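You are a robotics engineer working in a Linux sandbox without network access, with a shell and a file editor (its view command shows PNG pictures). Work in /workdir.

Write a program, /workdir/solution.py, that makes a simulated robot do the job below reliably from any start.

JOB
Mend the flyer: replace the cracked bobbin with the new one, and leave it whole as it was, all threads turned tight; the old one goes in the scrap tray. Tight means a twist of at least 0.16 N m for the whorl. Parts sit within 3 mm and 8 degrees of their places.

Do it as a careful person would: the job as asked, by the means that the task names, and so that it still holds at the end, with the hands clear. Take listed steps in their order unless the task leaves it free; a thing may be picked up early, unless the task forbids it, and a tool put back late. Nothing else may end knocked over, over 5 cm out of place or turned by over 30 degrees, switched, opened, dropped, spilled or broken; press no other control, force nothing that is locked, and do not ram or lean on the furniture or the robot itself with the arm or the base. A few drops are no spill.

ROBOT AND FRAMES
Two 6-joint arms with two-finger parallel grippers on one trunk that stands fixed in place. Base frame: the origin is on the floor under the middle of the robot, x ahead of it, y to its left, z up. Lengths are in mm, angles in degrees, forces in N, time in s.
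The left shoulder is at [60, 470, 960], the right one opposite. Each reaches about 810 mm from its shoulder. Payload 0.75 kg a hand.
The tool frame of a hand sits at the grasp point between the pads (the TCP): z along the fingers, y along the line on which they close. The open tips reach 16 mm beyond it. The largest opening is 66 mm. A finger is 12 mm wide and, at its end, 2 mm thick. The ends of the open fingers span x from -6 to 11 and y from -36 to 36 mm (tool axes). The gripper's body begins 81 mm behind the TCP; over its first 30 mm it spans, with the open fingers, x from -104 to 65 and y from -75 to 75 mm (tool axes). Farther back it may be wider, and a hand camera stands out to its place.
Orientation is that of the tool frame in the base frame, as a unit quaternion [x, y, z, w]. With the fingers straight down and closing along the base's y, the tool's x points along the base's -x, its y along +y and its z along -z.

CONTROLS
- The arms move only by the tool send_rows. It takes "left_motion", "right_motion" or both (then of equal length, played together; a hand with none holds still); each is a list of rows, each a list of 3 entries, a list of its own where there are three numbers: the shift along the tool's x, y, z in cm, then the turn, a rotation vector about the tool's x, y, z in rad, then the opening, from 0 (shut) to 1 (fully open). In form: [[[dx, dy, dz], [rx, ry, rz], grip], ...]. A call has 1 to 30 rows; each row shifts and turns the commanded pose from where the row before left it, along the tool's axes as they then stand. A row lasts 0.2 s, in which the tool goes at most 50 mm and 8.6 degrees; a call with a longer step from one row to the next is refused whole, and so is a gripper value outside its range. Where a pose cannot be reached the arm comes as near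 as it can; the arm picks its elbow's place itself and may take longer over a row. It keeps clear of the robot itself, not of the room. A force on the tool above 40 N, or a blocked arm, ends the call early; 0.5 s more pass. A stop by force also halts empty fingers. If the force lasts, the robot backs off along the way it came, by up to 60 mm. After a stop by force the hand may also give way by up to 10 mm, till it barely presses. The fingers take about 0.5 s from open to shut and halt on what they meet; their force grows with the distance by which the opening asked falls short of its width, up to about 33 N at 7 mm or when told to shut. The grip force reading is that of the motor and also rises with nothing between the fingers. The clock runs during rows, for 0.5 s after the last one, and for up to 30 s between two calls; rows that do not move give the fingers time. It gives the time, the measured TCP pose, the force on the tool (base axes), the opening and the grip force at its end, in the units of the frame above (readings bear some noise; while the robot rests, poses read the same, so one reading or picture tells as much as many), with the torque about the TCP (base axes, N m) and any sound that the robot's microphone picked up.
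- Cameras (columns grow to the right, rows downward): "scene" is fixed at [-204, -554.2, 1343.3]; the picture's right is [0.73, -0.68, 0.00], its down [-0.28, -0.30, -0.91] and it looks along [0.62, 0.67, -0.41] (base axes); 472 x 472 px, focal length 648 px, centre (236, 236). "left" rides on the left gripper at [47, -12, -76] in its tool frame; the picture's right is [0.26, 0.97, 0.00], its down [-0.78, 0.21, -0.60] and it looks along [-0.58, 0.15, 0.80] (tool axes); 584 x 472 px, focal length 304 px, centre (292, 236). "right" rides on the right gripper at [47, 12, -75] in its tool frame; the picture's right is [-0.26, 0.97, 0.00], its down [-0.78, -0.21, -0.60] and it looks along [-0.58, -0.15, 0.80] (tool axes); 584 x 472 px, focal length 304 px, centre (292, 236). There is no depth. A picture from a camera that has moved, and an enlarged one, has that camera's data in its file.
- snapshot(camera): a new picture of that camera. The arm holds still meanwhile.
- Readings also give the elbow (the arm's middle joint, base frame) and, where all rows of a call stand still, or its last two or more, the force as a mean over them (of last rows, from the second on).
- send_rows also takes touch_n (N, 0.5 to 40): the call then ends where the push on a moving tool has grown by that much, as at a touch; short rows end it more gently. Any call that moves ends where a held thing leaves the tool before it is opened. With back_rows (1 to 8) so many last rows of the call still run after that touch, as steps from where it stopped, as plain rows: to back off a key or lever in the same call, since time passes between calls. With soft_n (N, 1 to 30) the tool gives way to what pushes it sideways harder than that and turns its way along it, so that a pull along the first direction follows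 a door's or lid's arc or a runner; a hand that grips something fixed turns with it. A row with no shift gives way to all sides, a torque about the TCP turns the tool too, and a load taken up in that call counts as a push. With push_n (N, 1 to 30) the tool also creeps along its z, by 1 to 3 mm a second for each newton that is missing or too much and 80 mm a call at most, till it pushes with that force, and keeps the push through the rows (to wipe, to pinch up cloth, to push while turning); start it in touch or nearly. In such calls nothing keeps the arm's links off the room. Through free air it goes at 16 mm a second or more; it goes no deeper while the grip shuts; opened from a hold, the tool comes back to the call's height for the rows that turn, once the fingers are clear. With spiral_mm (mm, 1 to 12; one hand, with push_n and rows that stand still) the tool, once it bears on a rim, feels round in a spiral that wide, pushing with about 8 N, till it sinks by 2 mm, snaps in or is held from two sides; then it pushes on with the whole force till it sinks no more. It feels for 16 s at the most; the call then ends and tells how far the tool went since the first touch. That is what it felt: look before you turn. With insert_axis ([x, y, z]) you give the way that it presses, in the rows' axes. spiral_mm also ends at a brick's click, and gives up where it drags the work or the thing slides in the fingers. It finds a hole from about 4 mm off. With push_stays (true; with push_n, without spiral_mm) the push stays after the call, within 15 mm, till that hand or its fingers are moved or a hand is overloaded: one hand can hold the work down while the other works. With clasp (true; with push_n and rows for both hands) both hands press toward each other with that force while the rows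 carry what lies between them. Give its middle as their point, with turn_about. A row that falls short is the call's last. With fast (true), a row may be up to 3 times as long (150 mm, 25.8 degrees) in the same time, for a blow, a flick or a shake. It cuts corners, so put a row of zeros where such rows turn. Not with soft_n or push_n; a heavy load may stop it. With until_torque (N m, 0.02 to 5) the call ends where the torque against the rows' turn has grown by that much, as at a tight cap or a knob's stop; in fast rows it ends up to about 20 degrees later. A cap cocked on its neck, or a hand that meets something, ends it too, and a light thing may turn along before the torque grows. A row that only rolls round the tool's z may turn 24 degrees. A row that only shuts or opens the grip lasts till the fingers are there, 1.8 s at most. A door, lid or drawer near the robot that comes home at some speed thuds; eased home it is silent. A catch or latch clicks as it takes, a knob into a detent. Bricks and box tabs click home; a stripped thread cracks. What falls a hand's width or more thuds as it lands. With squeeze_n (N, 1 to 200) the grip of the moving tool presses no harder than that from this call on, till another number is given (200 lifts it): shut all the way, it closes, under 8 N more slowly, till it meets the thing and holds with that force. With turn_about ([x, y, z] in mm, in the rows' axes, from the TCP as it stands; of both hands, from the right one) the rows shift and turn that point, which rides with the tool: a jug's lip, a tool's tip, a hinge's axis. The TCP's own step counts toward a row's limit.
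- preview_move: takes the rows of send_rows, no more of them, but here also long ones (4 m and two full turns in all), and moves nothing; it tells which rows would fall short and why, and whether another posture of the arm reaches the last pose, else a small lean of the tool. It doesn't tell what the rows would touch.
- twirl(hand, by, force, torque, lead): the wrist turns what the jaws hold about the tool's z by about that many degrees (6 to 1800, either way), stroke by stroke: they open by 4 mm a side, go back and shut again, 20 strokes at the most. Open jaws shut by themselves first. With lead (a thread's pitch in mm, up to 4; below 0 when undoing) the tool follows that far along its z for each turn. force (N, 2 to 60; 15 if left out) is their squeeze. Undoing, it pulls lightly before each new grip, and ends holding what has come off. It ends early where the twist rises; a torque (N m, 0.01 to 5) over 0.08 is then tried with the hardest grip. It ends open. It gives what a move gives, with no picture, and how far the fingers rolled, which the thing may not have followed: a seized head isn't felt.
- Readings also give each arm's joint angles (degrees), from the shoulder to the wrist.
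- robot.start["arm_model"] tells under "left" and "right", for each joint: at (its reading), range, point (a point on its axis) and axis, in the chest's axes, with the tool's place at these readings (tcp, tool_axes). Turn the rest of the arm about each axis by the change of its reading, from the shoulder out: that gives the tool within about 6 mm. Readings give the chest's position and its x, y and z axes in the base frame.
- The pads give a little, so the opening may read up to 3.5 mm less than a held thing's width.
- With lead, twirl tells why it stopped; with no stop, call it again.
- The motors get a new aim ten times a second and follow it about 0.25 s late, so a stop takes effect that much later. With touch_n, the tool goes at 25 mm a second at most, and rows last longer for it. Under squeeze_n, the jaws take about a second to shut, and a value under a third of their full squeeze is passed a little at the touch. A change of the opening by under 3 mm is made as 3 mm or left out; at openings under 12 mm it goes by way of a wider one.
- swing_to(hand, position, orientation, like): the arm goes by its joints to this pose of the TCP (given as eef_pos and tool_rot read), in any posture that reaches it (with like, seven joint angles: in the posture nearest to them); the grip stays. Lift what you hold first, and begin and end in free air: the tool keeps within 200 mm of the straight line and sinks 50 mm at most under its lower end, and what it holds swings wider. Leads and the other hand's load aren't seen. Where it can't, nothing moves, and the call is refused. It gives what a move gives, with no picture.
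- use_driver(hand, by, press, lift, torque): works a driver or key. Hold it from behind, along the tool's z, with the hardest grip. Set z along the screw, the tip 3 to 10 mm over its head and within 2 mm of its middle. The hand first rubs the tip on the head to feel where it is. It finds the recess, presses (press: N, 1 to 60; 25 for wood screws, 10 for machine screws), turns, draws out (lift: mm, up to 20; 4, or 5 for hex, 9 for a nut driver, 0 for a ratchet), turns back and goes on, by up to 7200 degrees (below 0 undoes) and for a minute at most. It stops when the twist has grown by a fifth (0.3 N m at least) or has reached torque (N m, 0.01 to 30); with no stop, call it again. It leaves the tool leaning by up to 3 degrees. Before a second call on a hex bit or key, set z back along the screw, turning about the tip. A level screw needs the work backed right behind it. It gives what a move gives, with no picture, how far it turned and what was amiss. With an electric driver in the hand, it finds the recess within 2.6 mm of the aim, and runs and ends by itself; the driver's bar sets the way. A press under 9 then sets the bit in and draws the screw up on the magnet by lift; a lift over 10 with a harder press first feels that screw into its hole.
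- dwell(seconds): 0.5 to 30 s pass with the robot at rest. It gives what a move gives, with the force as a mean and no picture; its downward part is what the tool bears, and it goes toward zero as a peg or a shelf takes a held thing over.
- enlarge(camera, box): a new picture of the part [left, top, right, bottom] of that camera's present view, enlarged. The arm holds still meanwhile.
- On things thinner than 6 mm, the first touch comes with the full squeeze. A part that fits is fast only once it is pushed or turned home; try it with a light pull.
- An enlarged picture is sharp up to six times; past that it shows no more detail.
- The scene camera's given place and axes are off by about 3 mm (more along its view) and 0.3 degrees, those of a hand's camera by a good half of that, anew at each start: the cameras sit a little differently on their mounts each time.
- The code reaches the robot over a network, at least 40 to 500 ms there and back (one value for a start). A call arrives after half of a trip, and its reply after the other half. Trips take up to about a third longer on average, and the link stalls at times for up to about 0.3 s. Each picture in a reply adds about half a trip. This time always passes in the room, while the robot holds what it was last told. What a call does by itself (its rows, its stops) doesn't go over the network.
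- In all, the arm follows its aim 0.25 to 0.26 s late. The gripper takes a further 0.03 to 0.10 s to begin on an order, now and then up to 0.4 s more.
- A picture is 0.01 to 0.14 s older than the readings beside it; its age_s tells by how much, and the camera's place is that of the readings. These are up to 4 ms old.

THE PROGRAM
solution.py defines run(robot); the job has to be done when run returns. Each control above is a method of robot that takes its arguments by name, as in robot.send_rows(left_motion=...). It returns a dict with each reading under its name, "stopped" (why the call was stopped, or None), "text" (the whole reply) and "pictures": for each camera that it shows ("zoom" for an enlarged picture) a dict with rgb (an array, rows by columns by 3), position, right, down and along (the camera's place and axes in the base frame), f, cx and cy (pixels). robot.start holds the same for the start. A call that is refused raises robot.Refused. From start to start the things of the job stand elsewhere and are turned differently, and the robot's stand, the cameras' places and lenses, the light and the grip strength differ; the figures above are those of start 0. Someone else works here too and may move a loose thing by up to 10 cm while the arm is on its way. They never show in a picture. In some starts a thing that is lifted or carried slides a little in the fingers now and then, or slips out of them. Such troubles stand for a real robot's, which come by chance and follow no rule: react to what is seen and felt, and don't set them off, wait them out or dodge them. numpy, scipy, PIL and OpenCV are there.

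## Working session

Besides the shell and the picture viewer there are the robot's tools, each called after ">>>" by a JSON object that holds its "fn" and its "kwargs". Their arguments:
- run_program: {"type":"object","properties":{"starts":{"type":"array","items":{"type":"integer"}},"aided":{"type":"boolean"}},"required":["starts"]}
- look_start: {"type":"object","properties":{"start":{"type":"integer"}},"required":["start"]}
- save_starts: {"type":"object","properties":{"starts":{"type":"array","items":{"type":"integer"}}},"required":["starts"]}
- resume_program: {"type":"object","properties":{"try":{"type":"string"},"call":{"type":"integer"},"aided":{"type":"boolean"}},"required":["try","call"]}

Start 0 reads:
clock: 0.0
left_eef_pos: [312.2, 168.4, 1122.8]
left_tool_rot: [0.0, 1.0, 0.005, -0.003]
left_force: [0.1, -0.6, -0.3]
left_ft_torque: [-0.03, 0.02, 0.01]
left_grip_width: 65.9
left_grip_force: 0.0
left_joint angles: [50.1, 8.9, 0.0, 66.5, 0.0, 105.3, 50.0]
left_elbow: [128.1, 389.0, 1247.0]
right_eef_pos: [274.9, -93.4, 1121.9]
right_tool_rot: [-0.002, 1.0, -0.005, -0.003]
right_force: [-0.2, 0.1, 0.5]
right_ft_torque: [0.0, 0.03, -0.01]
right_grip_width: 65.9
right_grip_force: 0.1
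right_joint angles: [60.3, 18.6, 0.0, 52.7, 0.0, 109.4, 60.1]
right_elbow: [134.9, -338.2, 1225.1]
chest position: [0.1, 0.1, 959.9]
chest axes: [[1.0, 0.0, 0.0], [0.0, 1.0, 0.0], [0.0, 0.0, 1.0]]
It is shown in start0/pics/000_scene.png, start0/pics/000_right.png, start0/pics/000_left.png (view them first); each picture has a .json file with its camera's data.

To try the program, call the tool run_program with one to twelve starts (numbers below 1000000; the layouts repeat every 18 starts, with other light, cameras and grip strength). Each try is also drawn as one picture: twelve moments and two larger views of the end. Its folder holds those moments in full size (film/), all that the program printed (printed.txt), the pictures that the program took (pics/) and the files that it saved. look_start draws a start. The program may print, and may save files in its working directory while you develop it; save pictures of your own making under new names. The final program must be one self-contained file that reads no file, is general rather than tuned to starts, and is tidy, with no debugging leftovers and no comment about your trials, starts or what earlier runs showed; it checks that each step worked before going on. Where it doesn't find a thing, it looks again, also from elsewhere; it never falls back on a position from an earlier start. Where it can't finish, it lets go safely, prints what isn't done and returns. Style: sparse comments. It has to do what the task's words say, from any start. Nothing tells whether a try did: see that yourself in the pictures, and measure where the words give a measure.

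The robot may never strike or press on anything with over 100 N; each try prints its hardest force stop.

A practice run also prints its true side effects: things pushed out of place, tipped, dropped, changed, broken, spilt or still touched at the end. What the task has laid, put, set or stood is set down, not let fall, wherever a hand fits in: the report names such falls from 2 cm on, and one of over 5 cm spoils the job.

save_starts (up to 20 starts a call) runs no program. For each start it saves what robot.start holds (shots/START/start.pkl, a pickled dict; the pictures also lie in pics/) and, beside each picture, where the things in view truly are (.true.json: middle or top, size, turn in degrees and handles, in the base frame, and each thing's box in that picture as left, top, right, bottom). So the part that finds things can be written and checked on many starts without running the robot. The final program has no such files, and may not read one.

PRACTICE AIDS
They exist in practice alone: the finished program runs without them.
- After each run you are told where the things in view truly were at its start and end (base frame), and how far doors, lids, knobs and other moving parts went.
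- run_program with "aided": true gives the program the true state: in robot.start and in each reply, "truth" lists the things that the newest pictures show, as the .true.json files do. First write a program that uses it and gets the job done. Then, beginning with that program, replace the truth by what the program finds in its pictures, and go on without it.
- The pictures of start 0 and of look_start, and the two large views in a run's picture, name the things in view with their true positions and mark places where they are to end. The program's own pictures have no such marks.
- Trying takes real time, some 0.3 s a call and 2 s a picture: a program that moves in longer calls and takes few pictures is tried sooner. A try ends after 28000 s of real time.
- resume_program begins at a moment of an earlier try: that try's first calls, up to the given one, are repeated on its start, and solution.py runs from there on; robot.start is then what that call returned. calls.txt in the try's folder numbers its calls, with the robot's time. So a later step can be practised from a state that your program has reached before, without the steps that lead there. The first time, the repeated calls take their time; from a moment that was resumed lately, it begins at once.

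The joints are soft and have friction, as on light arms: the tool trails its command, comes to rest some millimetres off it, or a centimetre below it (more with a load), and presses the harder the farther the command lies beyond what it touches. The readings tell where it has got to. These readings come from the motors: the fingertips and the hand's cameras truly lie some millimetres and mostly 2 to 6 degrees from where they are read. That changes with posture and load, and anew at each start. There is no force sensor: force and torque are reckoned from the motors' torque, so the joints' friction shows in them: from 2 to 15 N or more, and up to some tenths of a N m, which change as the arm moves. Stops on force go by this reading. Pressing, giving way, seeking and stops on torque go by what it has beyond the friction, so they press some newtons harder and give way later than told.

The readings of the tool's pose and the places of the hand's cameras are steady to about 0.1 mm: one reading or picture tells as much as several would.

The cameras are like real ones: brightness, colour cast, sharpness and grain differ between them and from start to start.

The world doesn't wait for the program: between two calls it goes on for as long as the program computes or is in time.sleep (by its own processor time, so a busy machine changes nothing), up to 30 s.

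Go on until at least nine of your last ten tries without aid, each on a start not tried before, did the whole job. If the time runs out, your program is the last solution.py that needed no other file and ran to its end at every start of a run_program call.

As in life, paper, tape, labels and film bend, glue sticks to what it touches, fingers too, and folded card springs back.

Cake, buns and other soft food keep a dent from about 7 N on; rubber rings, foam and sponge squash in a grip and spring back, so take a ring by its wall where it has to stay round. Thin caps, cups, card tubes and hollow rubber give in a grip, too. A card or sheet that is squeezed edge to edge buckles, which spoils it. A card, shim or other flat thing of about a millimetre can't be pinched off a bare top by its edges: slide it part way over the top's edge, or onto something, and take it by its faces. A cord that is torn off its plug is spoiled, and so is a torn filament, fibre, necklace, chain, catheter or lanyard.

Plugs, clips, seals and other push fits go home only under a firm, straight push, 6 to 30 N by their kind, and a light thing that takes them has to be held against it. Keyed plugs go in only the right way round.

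```bash
cd /workdir; ls -laR . | head -50; cat start0/pics/*.json; nproc; free -g; python3 -c "import cv2, scipy, numpy; print(cv2.__version__, scipy.__version__, numpy.__version__)"
```

```text
.:
total 16
drwxr-xr-x  4 agent agent 4096 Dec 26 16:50 .
drwxr-xr-x 22 root  root  4096 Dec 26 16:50 ..
drwxr-xr-x  2 agent agent 4096 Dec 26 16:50 pics
drwxr-xr-x  3 agent agent 4096 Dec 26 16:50 start0

./pics:
total 8
drwxr-xr-x 2 agent agent 4096 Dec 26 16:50 .
drwxr-xr-x 4 agent agent 4096 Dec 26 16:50 ..

./start0:
total 12
drwxr-xr-x 3 agent agent 4096 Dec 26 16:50 .
drwxr-xr-x 4 agent agent 4096 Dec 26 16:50 ..
drwxr-xr-x 2 agent agent 4096 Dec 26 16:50 pics

./start0/pics:
total 1088
drwxr-xr-x 2 agent agent   4096 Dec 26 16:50 .
drwxr-xr-x 3 agent agent   4096 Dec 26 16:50 ..
-rw-r--r-- 1 agent agent    193 Jan  1  1970 000_left.json
-rw-r--r-- 1 agent agent 372986 Jan  1  1970 000_left.png
-rw-r--r-- 1 agent agent    197 Jan  1  1970 000_right.json
-rw-r--r-- 1 agent agent 376451 Jan  1  1970 000_right.png
-rw-r--r-- 1 agent agent    197 Jan  1  1970 000_scene.json
-rw-r--r-- 1 agent agent 339676 Jan  1  1970 000_scene.png
{"position": [265.0, 154.8, 1199.6], "right": [-0.2542, 0.9671, 0.01], "down": [0.7806, 0.1991, 0.5925], "along": [0.571, 0.1584, -0.8055], "f": 304.3, "cx": 292.0, "cy": 236.0, "age_s": 0.023}{"position": [227.3, -81.0, 1198.6], "right": [0.2543, 0.967, -0.0135], "down": [0.7795, -0.1967, 0.5948], "along": [0.5724, -0.1617, -0.8038], "f": 304.3, "cx": 292.0, "cy": 236.0, "age_s": 0.025}{"position": [-204.0, -554.2, 1343.3], "right": [0.7302, -0.6832, 0.0], "down": [-0.2803, -0.2996, -0.912], "along": [0.6231, 0.6659, -0.4103], "f": 648.4, "cx": 236.0, "cy": 236.0, "age_s": 0.049}2
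               total        used        free      shared  buff/cache   available
Mem:               3           0           3           0           0           3
Swap:              0           0           0
4.12.0 1.16.1 2.3.5
```

View /workdir/start0/pics/000_scene.png

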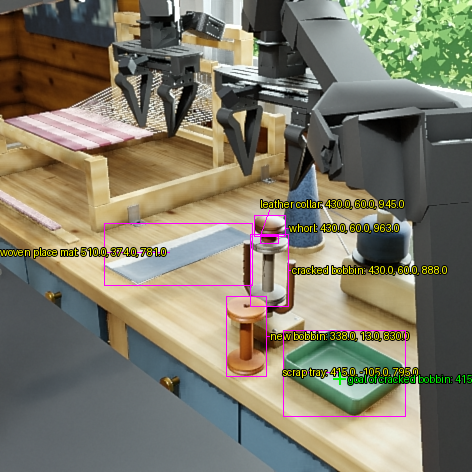

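View /workdir/start0/pics/000_right.png

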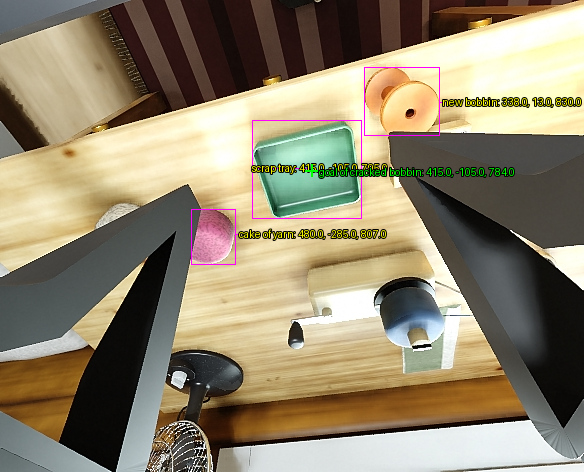

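View /workdir/start0/pics/000_left.png

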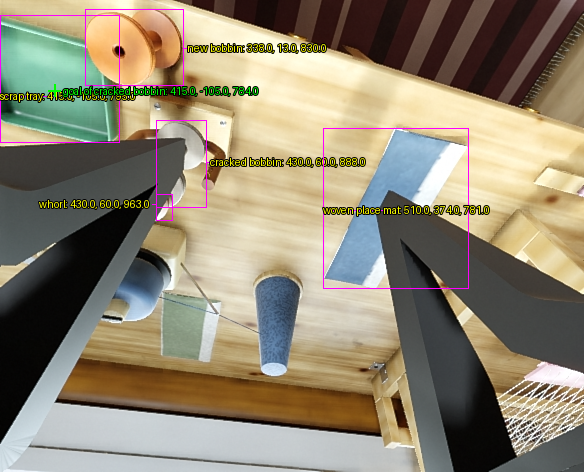

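>>> {"fn": "save_starts", "kwargs": {"starts": [0,1,2,3,4,5,6,7,8,9,10,11,12,13,14,15,16,17]}}

```text
shots/0: start.pkl, pics/000_scene.true.json, pics/000_right.true.json, pics/000_left.true.json
shots/1: start.pkl, pics/000_scene.true.json, pics/000_right.true.json, pics/000_left.true.json
shots/2: start.pkl, pics/000_scene.true.json, pics/000_right.true.json, pics/000_left.true.json
shots/3: start.pkl, pics/000_scene.true.json, pics/000_right.true.json, pics/000_left.true.json
shots/4: start.pkl, pics/000_scene.true.json, pics/000_right.true.json, pics/000_left.true.json
shots/5: start.pkl, pics/000_scene.true.json, pics/000_right.true.json, pics/000_left.true.json
shots/6: start.pkl, pics/000_scene.true.json, pics/000_right.true.json, pics/000_left.true.json
shots/7: start.pkl, pics/000_scene.true.json, pics/000_right.true.json, pics/000_left.true.json
shots/8: start.pkl, pics/000_scene.true.json, pics/000_right.true.json, pics/000_left.true.json
shots/9: start.pkl, pics/000_scene.true.json, pics/000_right.true.json, pics/000_left.true.json
shots/10: start.pkl, pics/000_scene.true.json, pics/000_right.true.json, pics/000_left.true.json
shots/11: start.pkl, pics/000_scene.true.json, pics/000_right.true.json, pics/000_left.true.json
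shots/12: start.pkl, pics/000_scene.true.json, pics/000_right.true.json, pics/000_left.true.json
shots/13: start.pkl, pics/000_scene.true.json, pics/000_right.true.json, pics/000_left.true.json
shots/14: start.pkl, pics/000_scene.true.json, pics/000_right.true.json, pics/000_left.true.json
shots/15: start.pkl, pics/000_scene.true.json, pics/000_right.true.json, pics/000_left.true.json
shots/16: start.pkl, pics/000_scene.true.json, pics/000_right.true.json, pics/000_left.true.json
shots/17: start.pkl, pics/000_scene.true.json, pics/000_right.true.json, pics/000_left.true.json
```

>>> {"fn": "look_start", "kwargs": {"start": 1}}

```text
clock: 0.0
left_eef_pos: [258.1, 133.1, 1123.2]
left_tool_rot: [0.001, 1.0, 0.004, -0.003]
left_force: [0.4, 0.1, 0.1]
left_ft_torque: [0.0, 0.03, 0.0]
left_grip_width: 66.0
left_grip_force: 0.0
left_joint angles: [59.6, 8.3, 0.0, 67.3, 0.0, 105.0, 59.4]
left_elbow: [111.9, 382.0, 1248.1]
right_eef_pos: [273.1, -98.7, 1121.9]
right_tool_rot: [0.0, 1.0, -0.006, -0.004]
right_force: [-0.4, 0.0, -0.5]
right_ft_torque: [-0.02, 0.0, 0.01]
right_grip_width: 66.0
right_grip_force: 0.0
right_joint angles: [60.1, 17.2, 0.0, 54.8, 0.0, 108.8, 60.1]
right_elbow: [131.9, -344.0, 1229.1]
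chest position: [0.1, -0.1, 960.0]
chest axes: [[1.0, 0.0, 0.0], [0.0, 1.0, 0.0], [0.0, 0.0, 1.0]]
pictures: runs/002_start1/pics/000_scene.png, runs/002_start1/pics/000_right.png, runs/002_start1/pics/000_left.png
```

```bash
cd /workdir; cat shots/0/pics/000_scene.true.json; echo; cat shots/0/pics/000_left.true.json; echo; python3 -c "
import pickle
d=pickle.load(open('shots/0/start.pkl','rb'))
for k,v in d.items():
    if k=='pictures':
        for c,p in v.items(): print(c,{a:(b if a!='rgb' else b.shape) for a,b in p.items()})
    else: print(k,repr(v))
"
python3 -c "
from PIL import Image
for cam in ['scene','left','right']:
  for part in range(2):
    ims=[Image.open(f'shots/{i}/pics/000_{cam}.png') for i in range(part*9,part*9+9)]
    w,h=ims[0].size
    M=Image.new('RGB',(w*3,h*3))
    for k,im in enumerate(ims): M.paste(im,((k%3)*w,(k//3)*h))
    M.save(f'pics/m_{cam}{part}.png')
"
```

```text
{"time_s": 0.0, "things": [{"name": "new bobbin", "centre": [338.0, 13.0, 830.0], "size": [56.0, 53.0, 100.0], "yaw": 169.0, "tilt": 0, "foot_top_z": [780.0, 880.0], "box": [226, 296, 266, 376]}, {"name": "leather collar", "centre": [430.0, 60.0, 945.0], "size": [26.0, 25.0, 14.0], "yaw": -90.0, "tilt": 0, "foot_top_z": [938.0, 952.0], "box": [260, 235, 278, 243]}, {"name": "whorl", "centre": [430.0, 60.0, 963.0], "size": [46.0, 46.0, 20.0], "yaw": -90.0, "tilt": 0, "foot_top_z": [953.0, 972.0], "box": [254, 215, 285, 236]}, {"name": "cracked bobbin", "centre": [430.0, 60.0, 888.0], "size": [56.0, 53.0, 100.0], "yaw": -90.0, "tilt": 0, "foot_top_z": [838.0, 938.0], "box": [250, 234, 288, 306]}, {"name": "scrap tray inside", "top": [415.0, -105.0, 784.0], "size": [124.0, 104.0], "yaw": -90.0}, {"name": "scrap tray", "centre": [415.0, -105.0, 795.0], "size": [135.0, 115.0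, 30.0], "yaw": -90.0, "tilt": 0, "foot_top_z": [780.0, 810.0], "box": [283, 330, 405, 416]}, {"name": "cake of yarn", "centre": [480.0, -285.0, 807.0], "size": [82.0, 82.0, 54.0], "yaw": -90.0, "tilt": 0, "foot_top_z": [780.0, 834.0]}, {"name": "woven place mat", "centre": [510.0, 374.0, 781.0], "corners": [[359.0, 431.0, 781.0], [361.0, 321.0, 781.0], [661.0, 318.0, 781.0], [660.0, 429.0, 781.0]], "top_z": 785.0, "own_corners": [[661.0, 318.0, 781.0], [660.0, 320.0, 783.0], [363.0, 322.0, 783.0], [361.0, 321.0, 781.0]], "lies_open": 0.52, "box": [104, 223, 252, 285]}]}
{"time_s": 0.0, "things": [{"name": "new bobbin", "centre": [338.0, 13.0, 830.0], "size": [56.0, 53.0, 100.0], "yaw": 169.0, "tilt": 0, "foot_top_z": [780.0, 880.0], "box": [85, 9, 183, 85]}, {"name": "leather collar", "centre": [430.0, 60.0, 945.0], "size": [26.0, 25.0, 14.0], "yaw": -90.0, "tilt": 0, "foot_top_z": [938.0, 952.0]}, {"name": "whorl", "centre": [430.0, 60.0, 963.0], "size": [46.0, 46.0, 20.0], "yaw": -90.0, "tilt": 0, "foot_top_z": [953.0, 972.0], "box": [156, 194, 172, 220]}, {"name": "cracked bobbin", "centre": [430.0, 60.0, 888.0], "size": [56.0, 53.0, 100.0], "yaw": -90.0, "tilt": 0, "foot_top_z": [838.0, 938.0], "box": [156, 120, 206, 207]}, {"name": "scrap tray inside", "top": [415.0, -105.0, 784.0], "size": [124.0, 104.0], "yaw": -90.0}, {"name": "scrap tray", "centre": [415.0, -105.0, 795.0], "size": [135.0, 115.0, 30.0], "yaw": -90.0, "tilt": 0, "foot_top_z": [780.0, 810.0], "box": [0, 15, 119, 142]}, {"name": "cake of yarn", "centre": [480.0, -285.0, 807.0], "size": [82.0, 82.0, 54.0], "yaw": -90.0, "tilt": 0, "foot_top_z": [780.0, 834.0]}, {"name": "woven place mat", "centre": [510.0, 374.0, 781.0], "corners": [[359.0, 431.0, 781.0], [361.0, 321.0, 781.0], [661.0, 318.0, 781.0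], [660.0, 429.0, 781.0]], "top_z": 785.0, "own_corners": [[661.0, 318.0, 781.0], [660.0, 320.0, 783.0], [363.0, 322.0, 783.0], [361.0, 321.0, 781.0]], "lies_open": 0.52, "box": [323, 128, 468, 288]}]}
stopped None
text 'clock: 0.0\nleft_eef_pos: [312.2, 168.4, 1122.8]\nleft_tool_rot: [0.0, 1.0, 0.005, -0.003]\nleft_force: [0.1, -0.6, -0.3]\nleft_ft_torque: [-0.03, 0.02, 0.01]\nleft_grip_width: 65.9\nleft_grip_force: 0.0\nleft_joint angles: [50.1, 8.9, 0.0, 66.5, 0.0, 105.3, 50.0]\nleft_elbow: [128.1, 389.0, 1247.0]\nright_eef_pos: [274.9, -93.4, 1121.9]\nright_tool_rot: [-0.002, 1.0, -0.005, -0.003]\nright_force: [-0.2, 0.1, 0.5]\nright_ft_torque: [0.0, 0.03, -0.01]\nright_grip_width: 65.9\nright_grip_force: 0.1\nright_joint angles: [60.3, 18.6, 0.0, 52.7, 0.0, 109.4, 60.1]\nright_elbow: [134.9, -338.2, 1225.1]\nchest position: [0.1, 0.1, 959.9]\nchest axes: [[1.0, 0.0, 0.0], [0.0, 1.0, 0.0], [0.0, 0.0, 1.0]]'
clock 0.0
left_eef_pos [312.2, 168.4, 1122.8]
left_tool_rot [0.0, 1.0, 0.005, -0.003]
left_force [0.1, -0.6, -0.3]
left_ft_torque [-0.03, 0.02, 0.01]
left_grip_width 65.9
left_grip_force 0.0
left_joint angles [50.1, 8.9, 0.0, 66.5, 0.0, 105.3, 50.0]
left_elbow [128.1, 389.0, 1247.0]
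right_eef_pos [274.9, -93.4, 1121.9]
right_tool_rot [-0.002, 1.0, -0.005, -0.003]
right_force [-0.2, 0.1, 0.5]
right_ft_torque [0.0, 0.03, -0.01]
right_grip_width 65.9
right_grip_force 0.1
right_joint angles [60.3, 18.6, 0.0, 52.7, 0.0, 109.4, 60.1]
right_elbow [134.9, -338.2, 1225.1]
chest position [0.1, 0.1, 959.9]
chest axes [[1.0, 0.0, 0.0], [0.0, 1.0, 0.0], [0.0, 0.0, 1.0]]
scene {'position': array([-204. , -554.2, 1343.3]), 'right': array([ 0.7302, -0.6832,  0.    ]), 'down': array([-0.2803, -0.2996, -0.912 ]), 'along': array([ 0.6231,  0.6659, -0.4103]), 'f': 648.4, 'cx': 236.0, 'cy': 236.0, 'age_s': 0.049, 'rgb': (472, 472, 3)}
right {'position': array([ 227.3,  -81. , 1198.6]), 'right': array([ 0.2543,  0.967 , -0.0135]), 'down': array([ 0.7795, -0.1967,  0.5948]), 'along': array([ 0.5724, -0.1617, -0.8038]), 'f': 304.3, 'cx': 292.0, 'cy': 236.0, 'age_s': 0.025, 'rgb': (472, 584, 3)}
left {'position': array([ 265. ,  154.8, 1199.6]), 'right': array([-0.2542,  0.9671,  0.01  ]), 'down': array([0.7806, 0.1991, 0.5925]), 'along': array([ 0.571 ,  0.1584, -0.8055]), 'f': 304.3, 'cx': 292.0, 'cy': 236.0, 'age_s': 0.023, 'rgb': (472, 584, 3)}
arm_model {'left': {'at': [50.12, 8.94, 0.0, 66.49, 0.01, 105.31, 50.03], 'range': [[-175.0, 175.0], [-104.0, 70.0], [0.0, 0.0], [2.0, 178.0], [-175.0, 175.0], [-105.0, 126.0], [-175.0, 175.0]], 'point': [[60.0, 470.0, -48.0], [60.0, 470.0, 0.0], [60.0, 470.0, 0.0], [127.6, 389.1, 287.1], [251.7, 240.5, 337.4], [313.8, 166.3, 362.6], [312.9, 167.3, 257.8]], 'axis': [[0.0, 0.0, -1.0], [0.7674, 0.6412, 0.0], [0.0, 0.0, 0.0], [0.7674, 0.6412, 0.0], [-0.6206, 0.7427, -0.2516], [0.7674, 0.6412, -0.0001], [0.0084, -0.0098, 0.9999]], 'slides': [False, False, False, False, False, False, False], 'tcp': [312.2, 168.2, 162.8], 'tool_axes':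 [[-1.0, 0.0008, 0.0076], [0.0008, 1.0, 0.0098], [-0.0076, 0.0098, -0.9999]]}, 'right': {'at': [60.28, 18.56, 0.0, 52.73, 0.02, 109.43, 60.08], 'range': [[-175.0, 175.0], [-104.0, 70.0], [0.0, 0.0], [2.0, 178.0], [-175.0, 175.0], [-105.0, 126.0], [-175.0, 175.0]], 'point': [[60.0, -470.0, -48.1], [60.0, -470.0, 0.0], [60.0, -470.0, 0.0], [135.3, -338.1, 265.4], [229.3, -173.5, 329.6], [276.2, -91.3, 361.7], [275.5, -92.4, 256.9]], 'axis': [[0.0, 0.0, 1.0], [-0.8684, 0.4958, 0.0], [0.0, 0.0, 0.0], [-0.8684, 0.4958, 0.0], [0.4696, 0.8225, 0.3208], [-0.8685, 0.4957, 0.0004], [-0.0066, -0.0107, -0.9999]], 'slides': [False, False, False, False, False, False, False], 'tcp': [275.0, -93.4, 161.9], 'tool_axes': [[-1.0, -0.0028, 0.0058], [-0.0029, 0.9999, -0.0107], [-0.0058, -0.0107, -0.9999]]}}
```

View /workdir/pics/m_scene0.png

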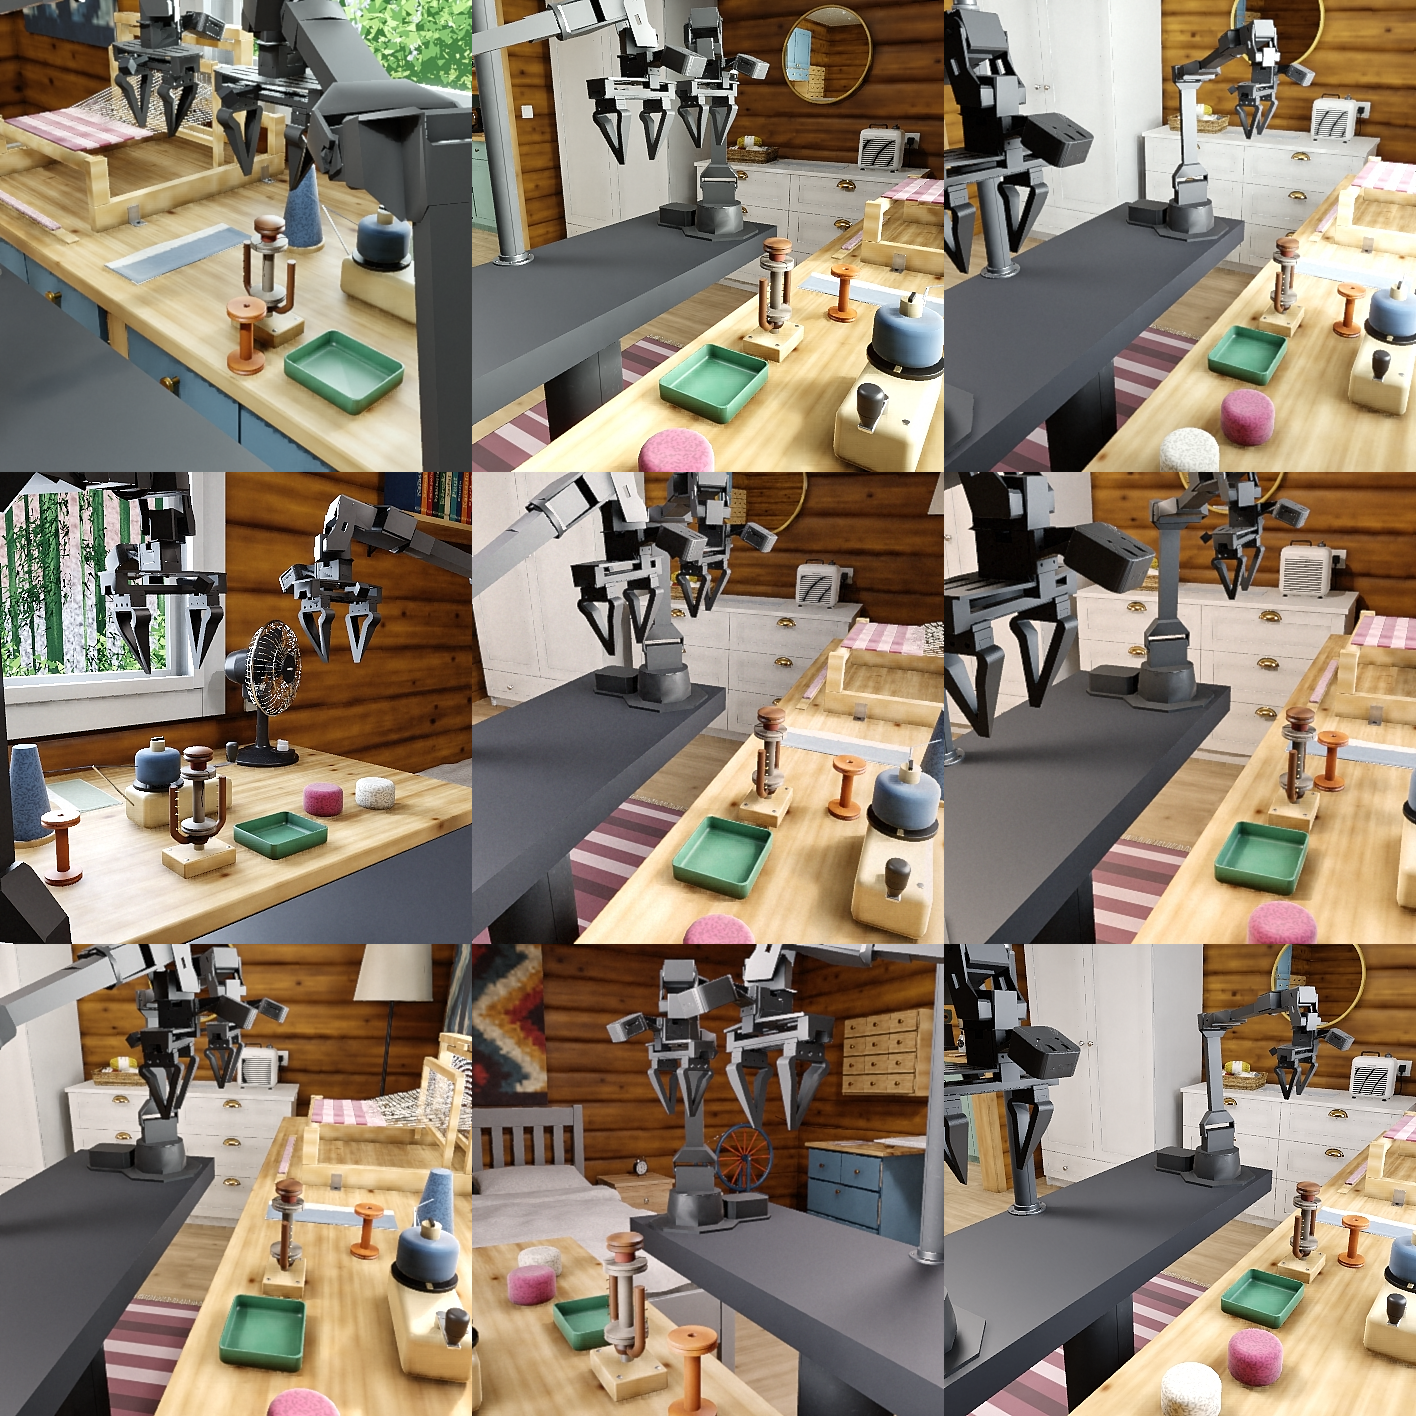

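View /workdir/pics/m_scene1.png

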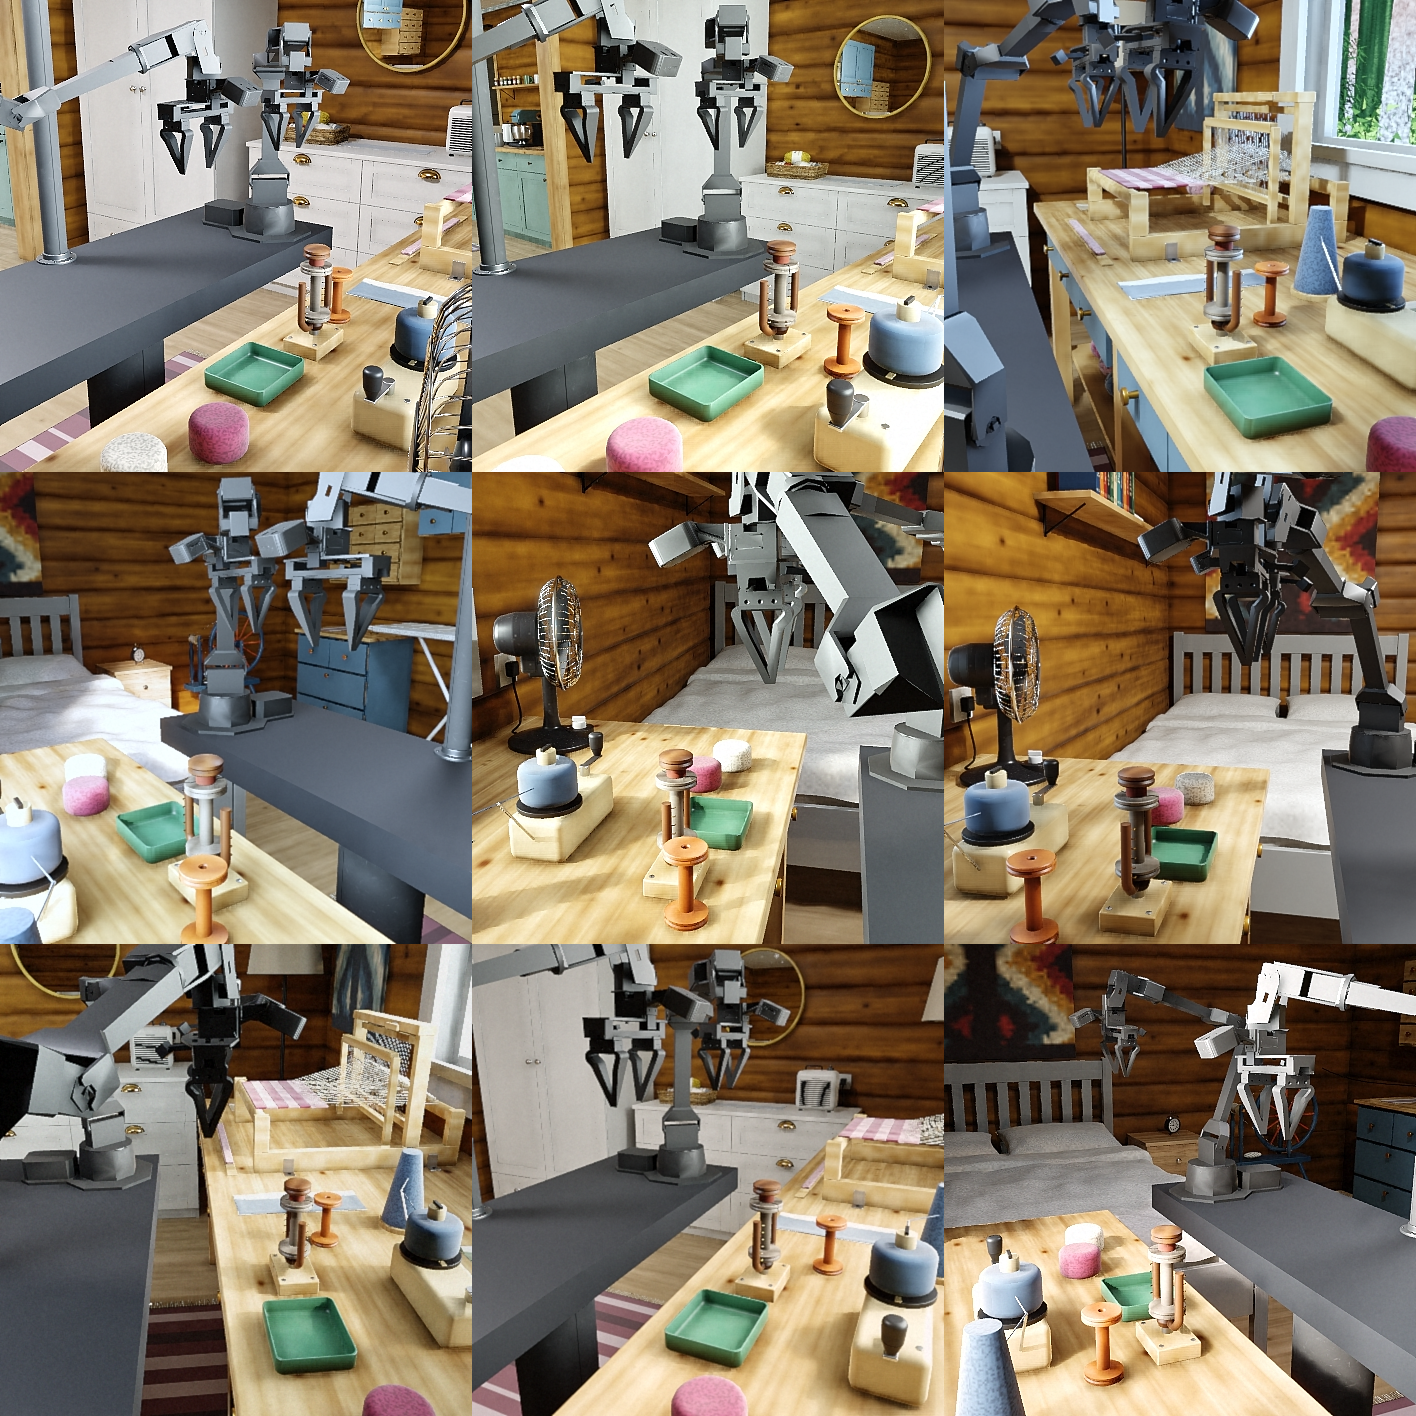

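```bash
cd /workdir; python3 -c "
import json,pickle,numpy as np
for i in range(18):
    T={}
    for c in ['scene','left','right']:
        for t in json.load(open(f'shots/{i}/pics/000_{c}.true.json'))['things']: T[t['name']]=t
    d=pickle.load(open(f'shots/{i}/start.pkl','rb'))
    s=''
    for n in ['whorl','leather collar','cracked bobbin','new bobbin','scrap tray']:
        t=T.get(n)
        s+=f\" {n[:5]} {t['centre']} {t['yaw']}\" if t else ' none'
    print(i,s)
    print('    ',d['left_eef_pos'],d['right_eef_pos'],d['pictures']['scene']['position'],d['pictures']['scene']['f'],d['pictures']['left']['f'],d['chest position'], [n for n in T])
    print('    ',[T[n]['size'] for n in ['whorl','leather collar','cracked bobbin','new bobbin','scrap tray']])
"
```

```text
0  whorl [430.0, 60.0, 963.0] -90.0 leath [430.0, 60.0, 945.0] -90.0 crack [430.0, 60.0, 888.0] -90.0 new b [338.0, 13.0, 830.0] 169.0 scrap [415.0, -105.0, 795.0] -90.0
     [312.2, 168.4, 1122.8] [274.9, -93.4, 1121.9] [-204.  -554.2 1343.3] 648.4 304.3 [0.1, 0.1, 959.9] ['new bobbin', 'leather collar', 'whorl', 'cracked bobbin', 'scrap tray inside', 'scrap tray', 'cake of yarn', 'woven place mat']
     [[46.0, 46.0, 20.0], [26.0, 25.0, 14.0], [56.0, 53.0, 100.0], [56.0, 53.0, 100.0], [135.0, 115.0, 30.0]]
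1  whorl [430.0, 60.0, 963.0] -90.0 leath [430.0, 60.0, 945.0] -90.0 crack [430.0, 60.0, 888.0] -90.0 new b [494.0, 233.0, 830.0] 164.0 scrap [415.0, -105.0, 795.0] -90.0
     [258.1, 133.1, 1123.2] [273.1, -98.7, 1121.9] [ 744.5 -617.9 1199.8] 474.3 304.3 [0.1, -0.1, 960.0] ['new bobbin', 'leather collar', 'whorl', 'cracked bobbin', 'scrap tray inside', 'scrap tray', 'cake of yarn']
     [[46.0, 46.0, 20.0], [26.0, 25.0, 14.0], [56.0, 53.0, 100.0], [56.0, 53.0, 100.0], [135.0, 115.0, 30.0]]
2  whorl [430.0, 160.0, 963.0] -90.0 leath [430.0, 160.0, 945.0] -90.0 crack [430.0, 160.0, 888.0] -90.0 new b [560.0, 189.0, 830.0] -139.0 none
     [313.1, 278.4, 1163.8] [300.6, -470.1, 1157.9] [ 691.9 -825.8 1359.8] 534.2 304.3 [-0.0, 0.2, 960.0] ['new bobbin', 'leather collar', 'whorl', 'cracked bobbin', 'scrap tray inside', 'cake of yarn']Traceback (most recent call last):
  File "<string>", line 14, in <module>
    print('    ',[T[n]['size'] for n in ['whorl','leather collar','cracked bobbin','new bobbin','scrap tray']])
                  ~^^^
KeyError: 'scrap tray'
```

View /workdir/pics/m_left0.png

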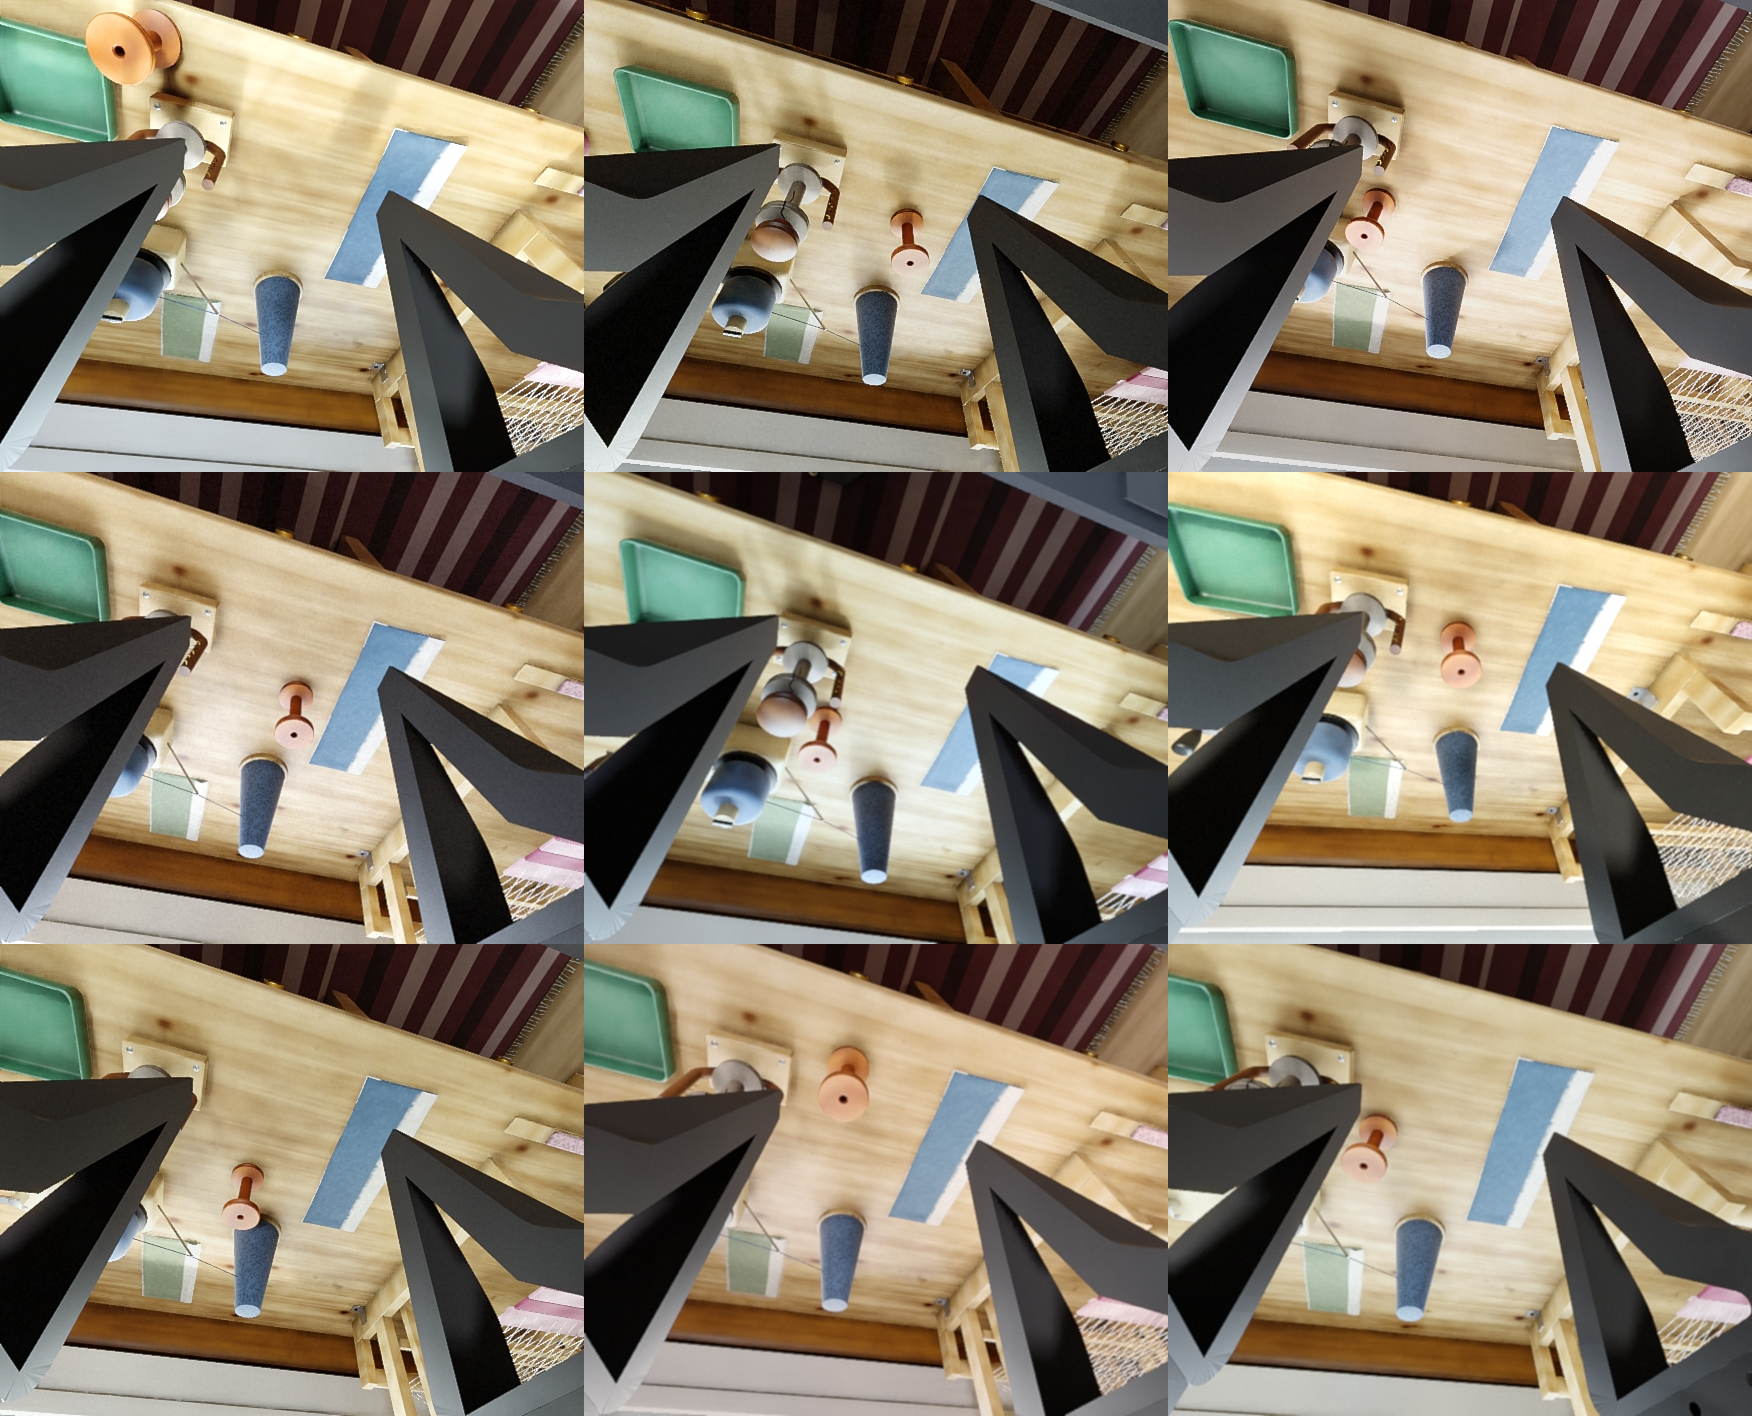

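```bash
cd /workdir; python3 -c "
import json,pickle,numpy as np
for i in range(18):
    T={}
    for c in ['scene','left','right']:
        for t in json.load(open(f'shots/{i}/pics/000_{c}.true.json'))['things']: T[t['name']]=t
    d=pickle.load(open(f'shots/{i}/start.pkl','rb'))
    s=''
    for n in ['whorl','new bobbin','scrap tray inside']:
        t=T.get(n)
        s+=f\" {n[:5]} {t.get('centre',t.get('top'))} {t['yaw']}\" if t else ' none'
    print(i,s, np.array(T['new bobbin']['centre'])-T['cracked bobbin']['centre'],T['new bobbin']['size'])
    print('    ',d['left_eef_pos'],d['right_eef_pos'],d['pictures']['scene']['position'],d['pictures']['scene']['f'],d['pictures']['left']['f'])
"
python3 -c "
from PIL import Image
im=Image.open('shots/3/pics/000_scene.png').crop((140,260,260,420)).resize((720,960),Image.LANCZOS)
im2=Image.open('shots/7/pics/000_scene.png').crop((100,270,270,472)).resize((808,960),Image.LANCZOS)
M=Image.new('RGB',(1528,960)); M.paste(im,(0,0)); M.paste(im2,(720,0)); M.save('pics/z1.png')"
```

```text
0  whorl [430.0, 60.0, 963.0] -90.0 new b [338.0, 13.0, 830.0] 169.0 scrap [415.0, -105.0, 784.0] -90.0 [-92. -47. -58.] [56.0, 53.0, 100.0]
     [312.2, 168.4, 1122.8] [274.9, -93.4, 1121.9] [-204.  -554.2 1343.3] 648.4 304.3
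1  whorl [430.0, 60.0, 963.0] -90.0 new b [494.0, 233.0, 830.0] 164.0 scrap [415.0, -105.0, 784.0] -90.0 [ 64. 173. -58.] [56.0, 53.0, 100.0]
     [258.1, 133.1, 1123.2] [273.1, -98.7, 1121.9] [ 744.5 -617.9 1199.8] 474.3 304.3
2  whorl [430.0, 160.0, 963.0] -90.0 new b [560.0, 189.0, 830.0] -139.0 scrap [415.0, -5.0, 784.0] -90.0 [130.  29. -58.] [56.0, 53.0, 100.0]
     [313.1, 278.4, 1163.8] [300.6, -470.1, 1157.9] [ 691.9 -825.8 1359.8] 534.2 304.3
3  whorl [430.0, 60.0, 963.0] -90.0 new b [514.0, 253.0, 830.0] 18.0 scrap [415.0, -105.0, 784.0] -90.0 [ 84. 193. -58.] [56.0, 53.0, 100.0]
     [291.4, 202.2, 1123.3] [277.8, -85.9, 1122.4] [-268.6  535.7 1162.3] 551.1 304.3
4  whorl [430.0, 160.0, 963.0] -90.0 new b [558.0, 207.0, 830.0] 14.0 scrap [415.0, -5.0, 784.0] -90.0 [128.  47. -58.] [56.0, 53.0, 100.0]
     [288.0, 206.0, 1123.7] [287.4, -42.8, 1120.6] [ 636.9 -575.7 1271. ] 490.5 304.3
5  whorl [430.0, 110.0, 963.0] -90.0 new b [471.0, 244.0, 830.0] 177.0 scrap [415.0, -55.0, 784.0] -90.0 [ 41. 134. -58.] [56.0, 53.0, 100.0]
     [298.9, 191.3, 1150.8] [300.4, -470.0, 1158.3] [ 584.9 -868.5 1322.6] 645.9 304.3
6  whorl [430.0, 60.0, 963.0] -90.0 new b [578.0, 196.0, 830.0] 30.0 scrap [415.0, -105.0, 784.0] -90.0 [148. 136. -58.] [56.0, 53.0, 100.0]
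     [294.8, 197.5, 1123.3] [280.3, -75.4, 1122.1] [ 481.3 -700.8 1250.5] 481.9 304.3
7  whorl [430.0, 60.0, 963.0] -90.0 new b [398.0, 182.0, 830.0] -9.0 scrap [415.0, -105.0, 784.0] -90.0 [-32. 122. -58.] [56.0, 53.0, 100.0]
     [297.3, 193.5, 1123.0] [269.0, -108.6, 1123.1] [ 673.7  718.6 1151.4] 570.3 304.3
8  whorl [430.0, 160.0, 963.0] -90.0 new b [509.0, 249.0, 830.0] -46.0 scrap [415.0, -5.0, 784.0] -90.0 [ 79.  89. -58.] [56.0, 53.0, 100.0]
     [326.8, 327.2, 1124.2] [300.6, -469.9, 1158.4] [ 737.  -807.4 1316.6] 528.2 304.3
9  whorl [430.0, 60.0, 963.0] -90.0 new b [406.0, 194.0, 830.0] 91.0 scrap [415.0, -105.0, 784.0] -90.0 [-24. 134. -58.] [56.0, 53.0, 100.0]
     [297.5, 193.5, 1123.1] [279.6, -78.6, 1122.9] [ 946.6 -882.5 1316.6] 648.4 304.3
10  whorl [430.0, 160.0, 963.0] -90.0 new b [539.0, 173.0, 830.0] 106.0 scrap [415.0, -5.0, 784.0] -90.0 [109.  13. -58.] [56.0, 53.0, 100.0]
     [285.2, 210.5, 1123.5] [285.4, -54.4, 1121.6] [ 832.7 -496.6 1168.4] 495.6 304.3
11  whorl [430.0, -90.0, 963.0] -90.0 new b [554.0, -11.0, 830.0] 122.0 scrap [415.0, -255.0, 784.0] -90.0 [124.  79. -58.] [56.0, 53.0, 100.0]
     [284.7, 59.8, 1121.4] [295.8, -195.4, 1123.3] [  99.1 -833.1 1150.2] 583.0 304.3
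12  whorl [430.0, 60.0, 963.0] -90.0 new b [489.0, 151.0, 830.0] -175.0 scrap [415.0, -105.0, 784.0] -90.0 [ 59.  91. -58.] [56.0, 53.0, 100.0]
     [266.0, 116.1, 1122.8] [268.3, -110.5, 1122.7] [ 764.   627.7 1209.3] 539.9 304.3
13  whorl [430.0, -90.0, 963.0] -90.0 new b [395.0, -6.0, 830.0] 129.0 scrap [415.0, -255.0, 784.0] -90.0 [-35.  84. -58.] [56.0, 53.0, 100.0]
     [287.4, 44.7, 1122.1] [309.5, -281.9, 1124.5] [ 220.5  630.9 1227.7] 598.0 304.3
14  whorl [430.0, 160.0, 963.0] -90.0 new b [534.0, 238.0, 830.0] 157.0 scrap [415.0, -5.0, 784.0] -90.0 [104.  78. -58.] [56.0, 53.0, 100.0]
     [291.8, 200.9, 1123.6] [285.9, -51.9, 1121.4] [ 238.9  828.  1162.8] 581.2 304.3
15  whorl [430.0, 60.0, 963.0] -90.0 new b [523.0, 186.0, 830.0] 21.0 scrap [415.0, -105.0, 784.0] -90.0 [ 93. 126. -58.] [56.0, 53.0, 100.0]
     [304.1, 182.1, 1123.2] [278.7, -82.3, 1121.9] [ 247.3 -692.3 1296. ] 504.1 304.3
16  whorl [430.0, 60.0, 963.0] -90.0 new b [521.0, 171.0, 830.0] 121.0 scrap [415.0, -105.0, 784.0] -90.0 [ 91. 111. -58.] [56.0, 53.0, 100.0]
     [311.7, 169.1, 1122.8] [273.3, -97.0, 1122.7] [ 651.1 -675.1 1201.2] 482.1 304.3
17  whorl [430.0, 160.0, 963.0] -90.0 new b [543.0, 204.0, 830.0] 151.0 scrap [415.0, -5.0, 784.0] -90.0 [113.  44. -58.] [56.0, 53.0, 100.0]
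     [284.5, 210.8, 1123.6] [300.3, -469.8, 1158.1] [ 756.6 1003.3 1267.1] 648.4 304.3
```

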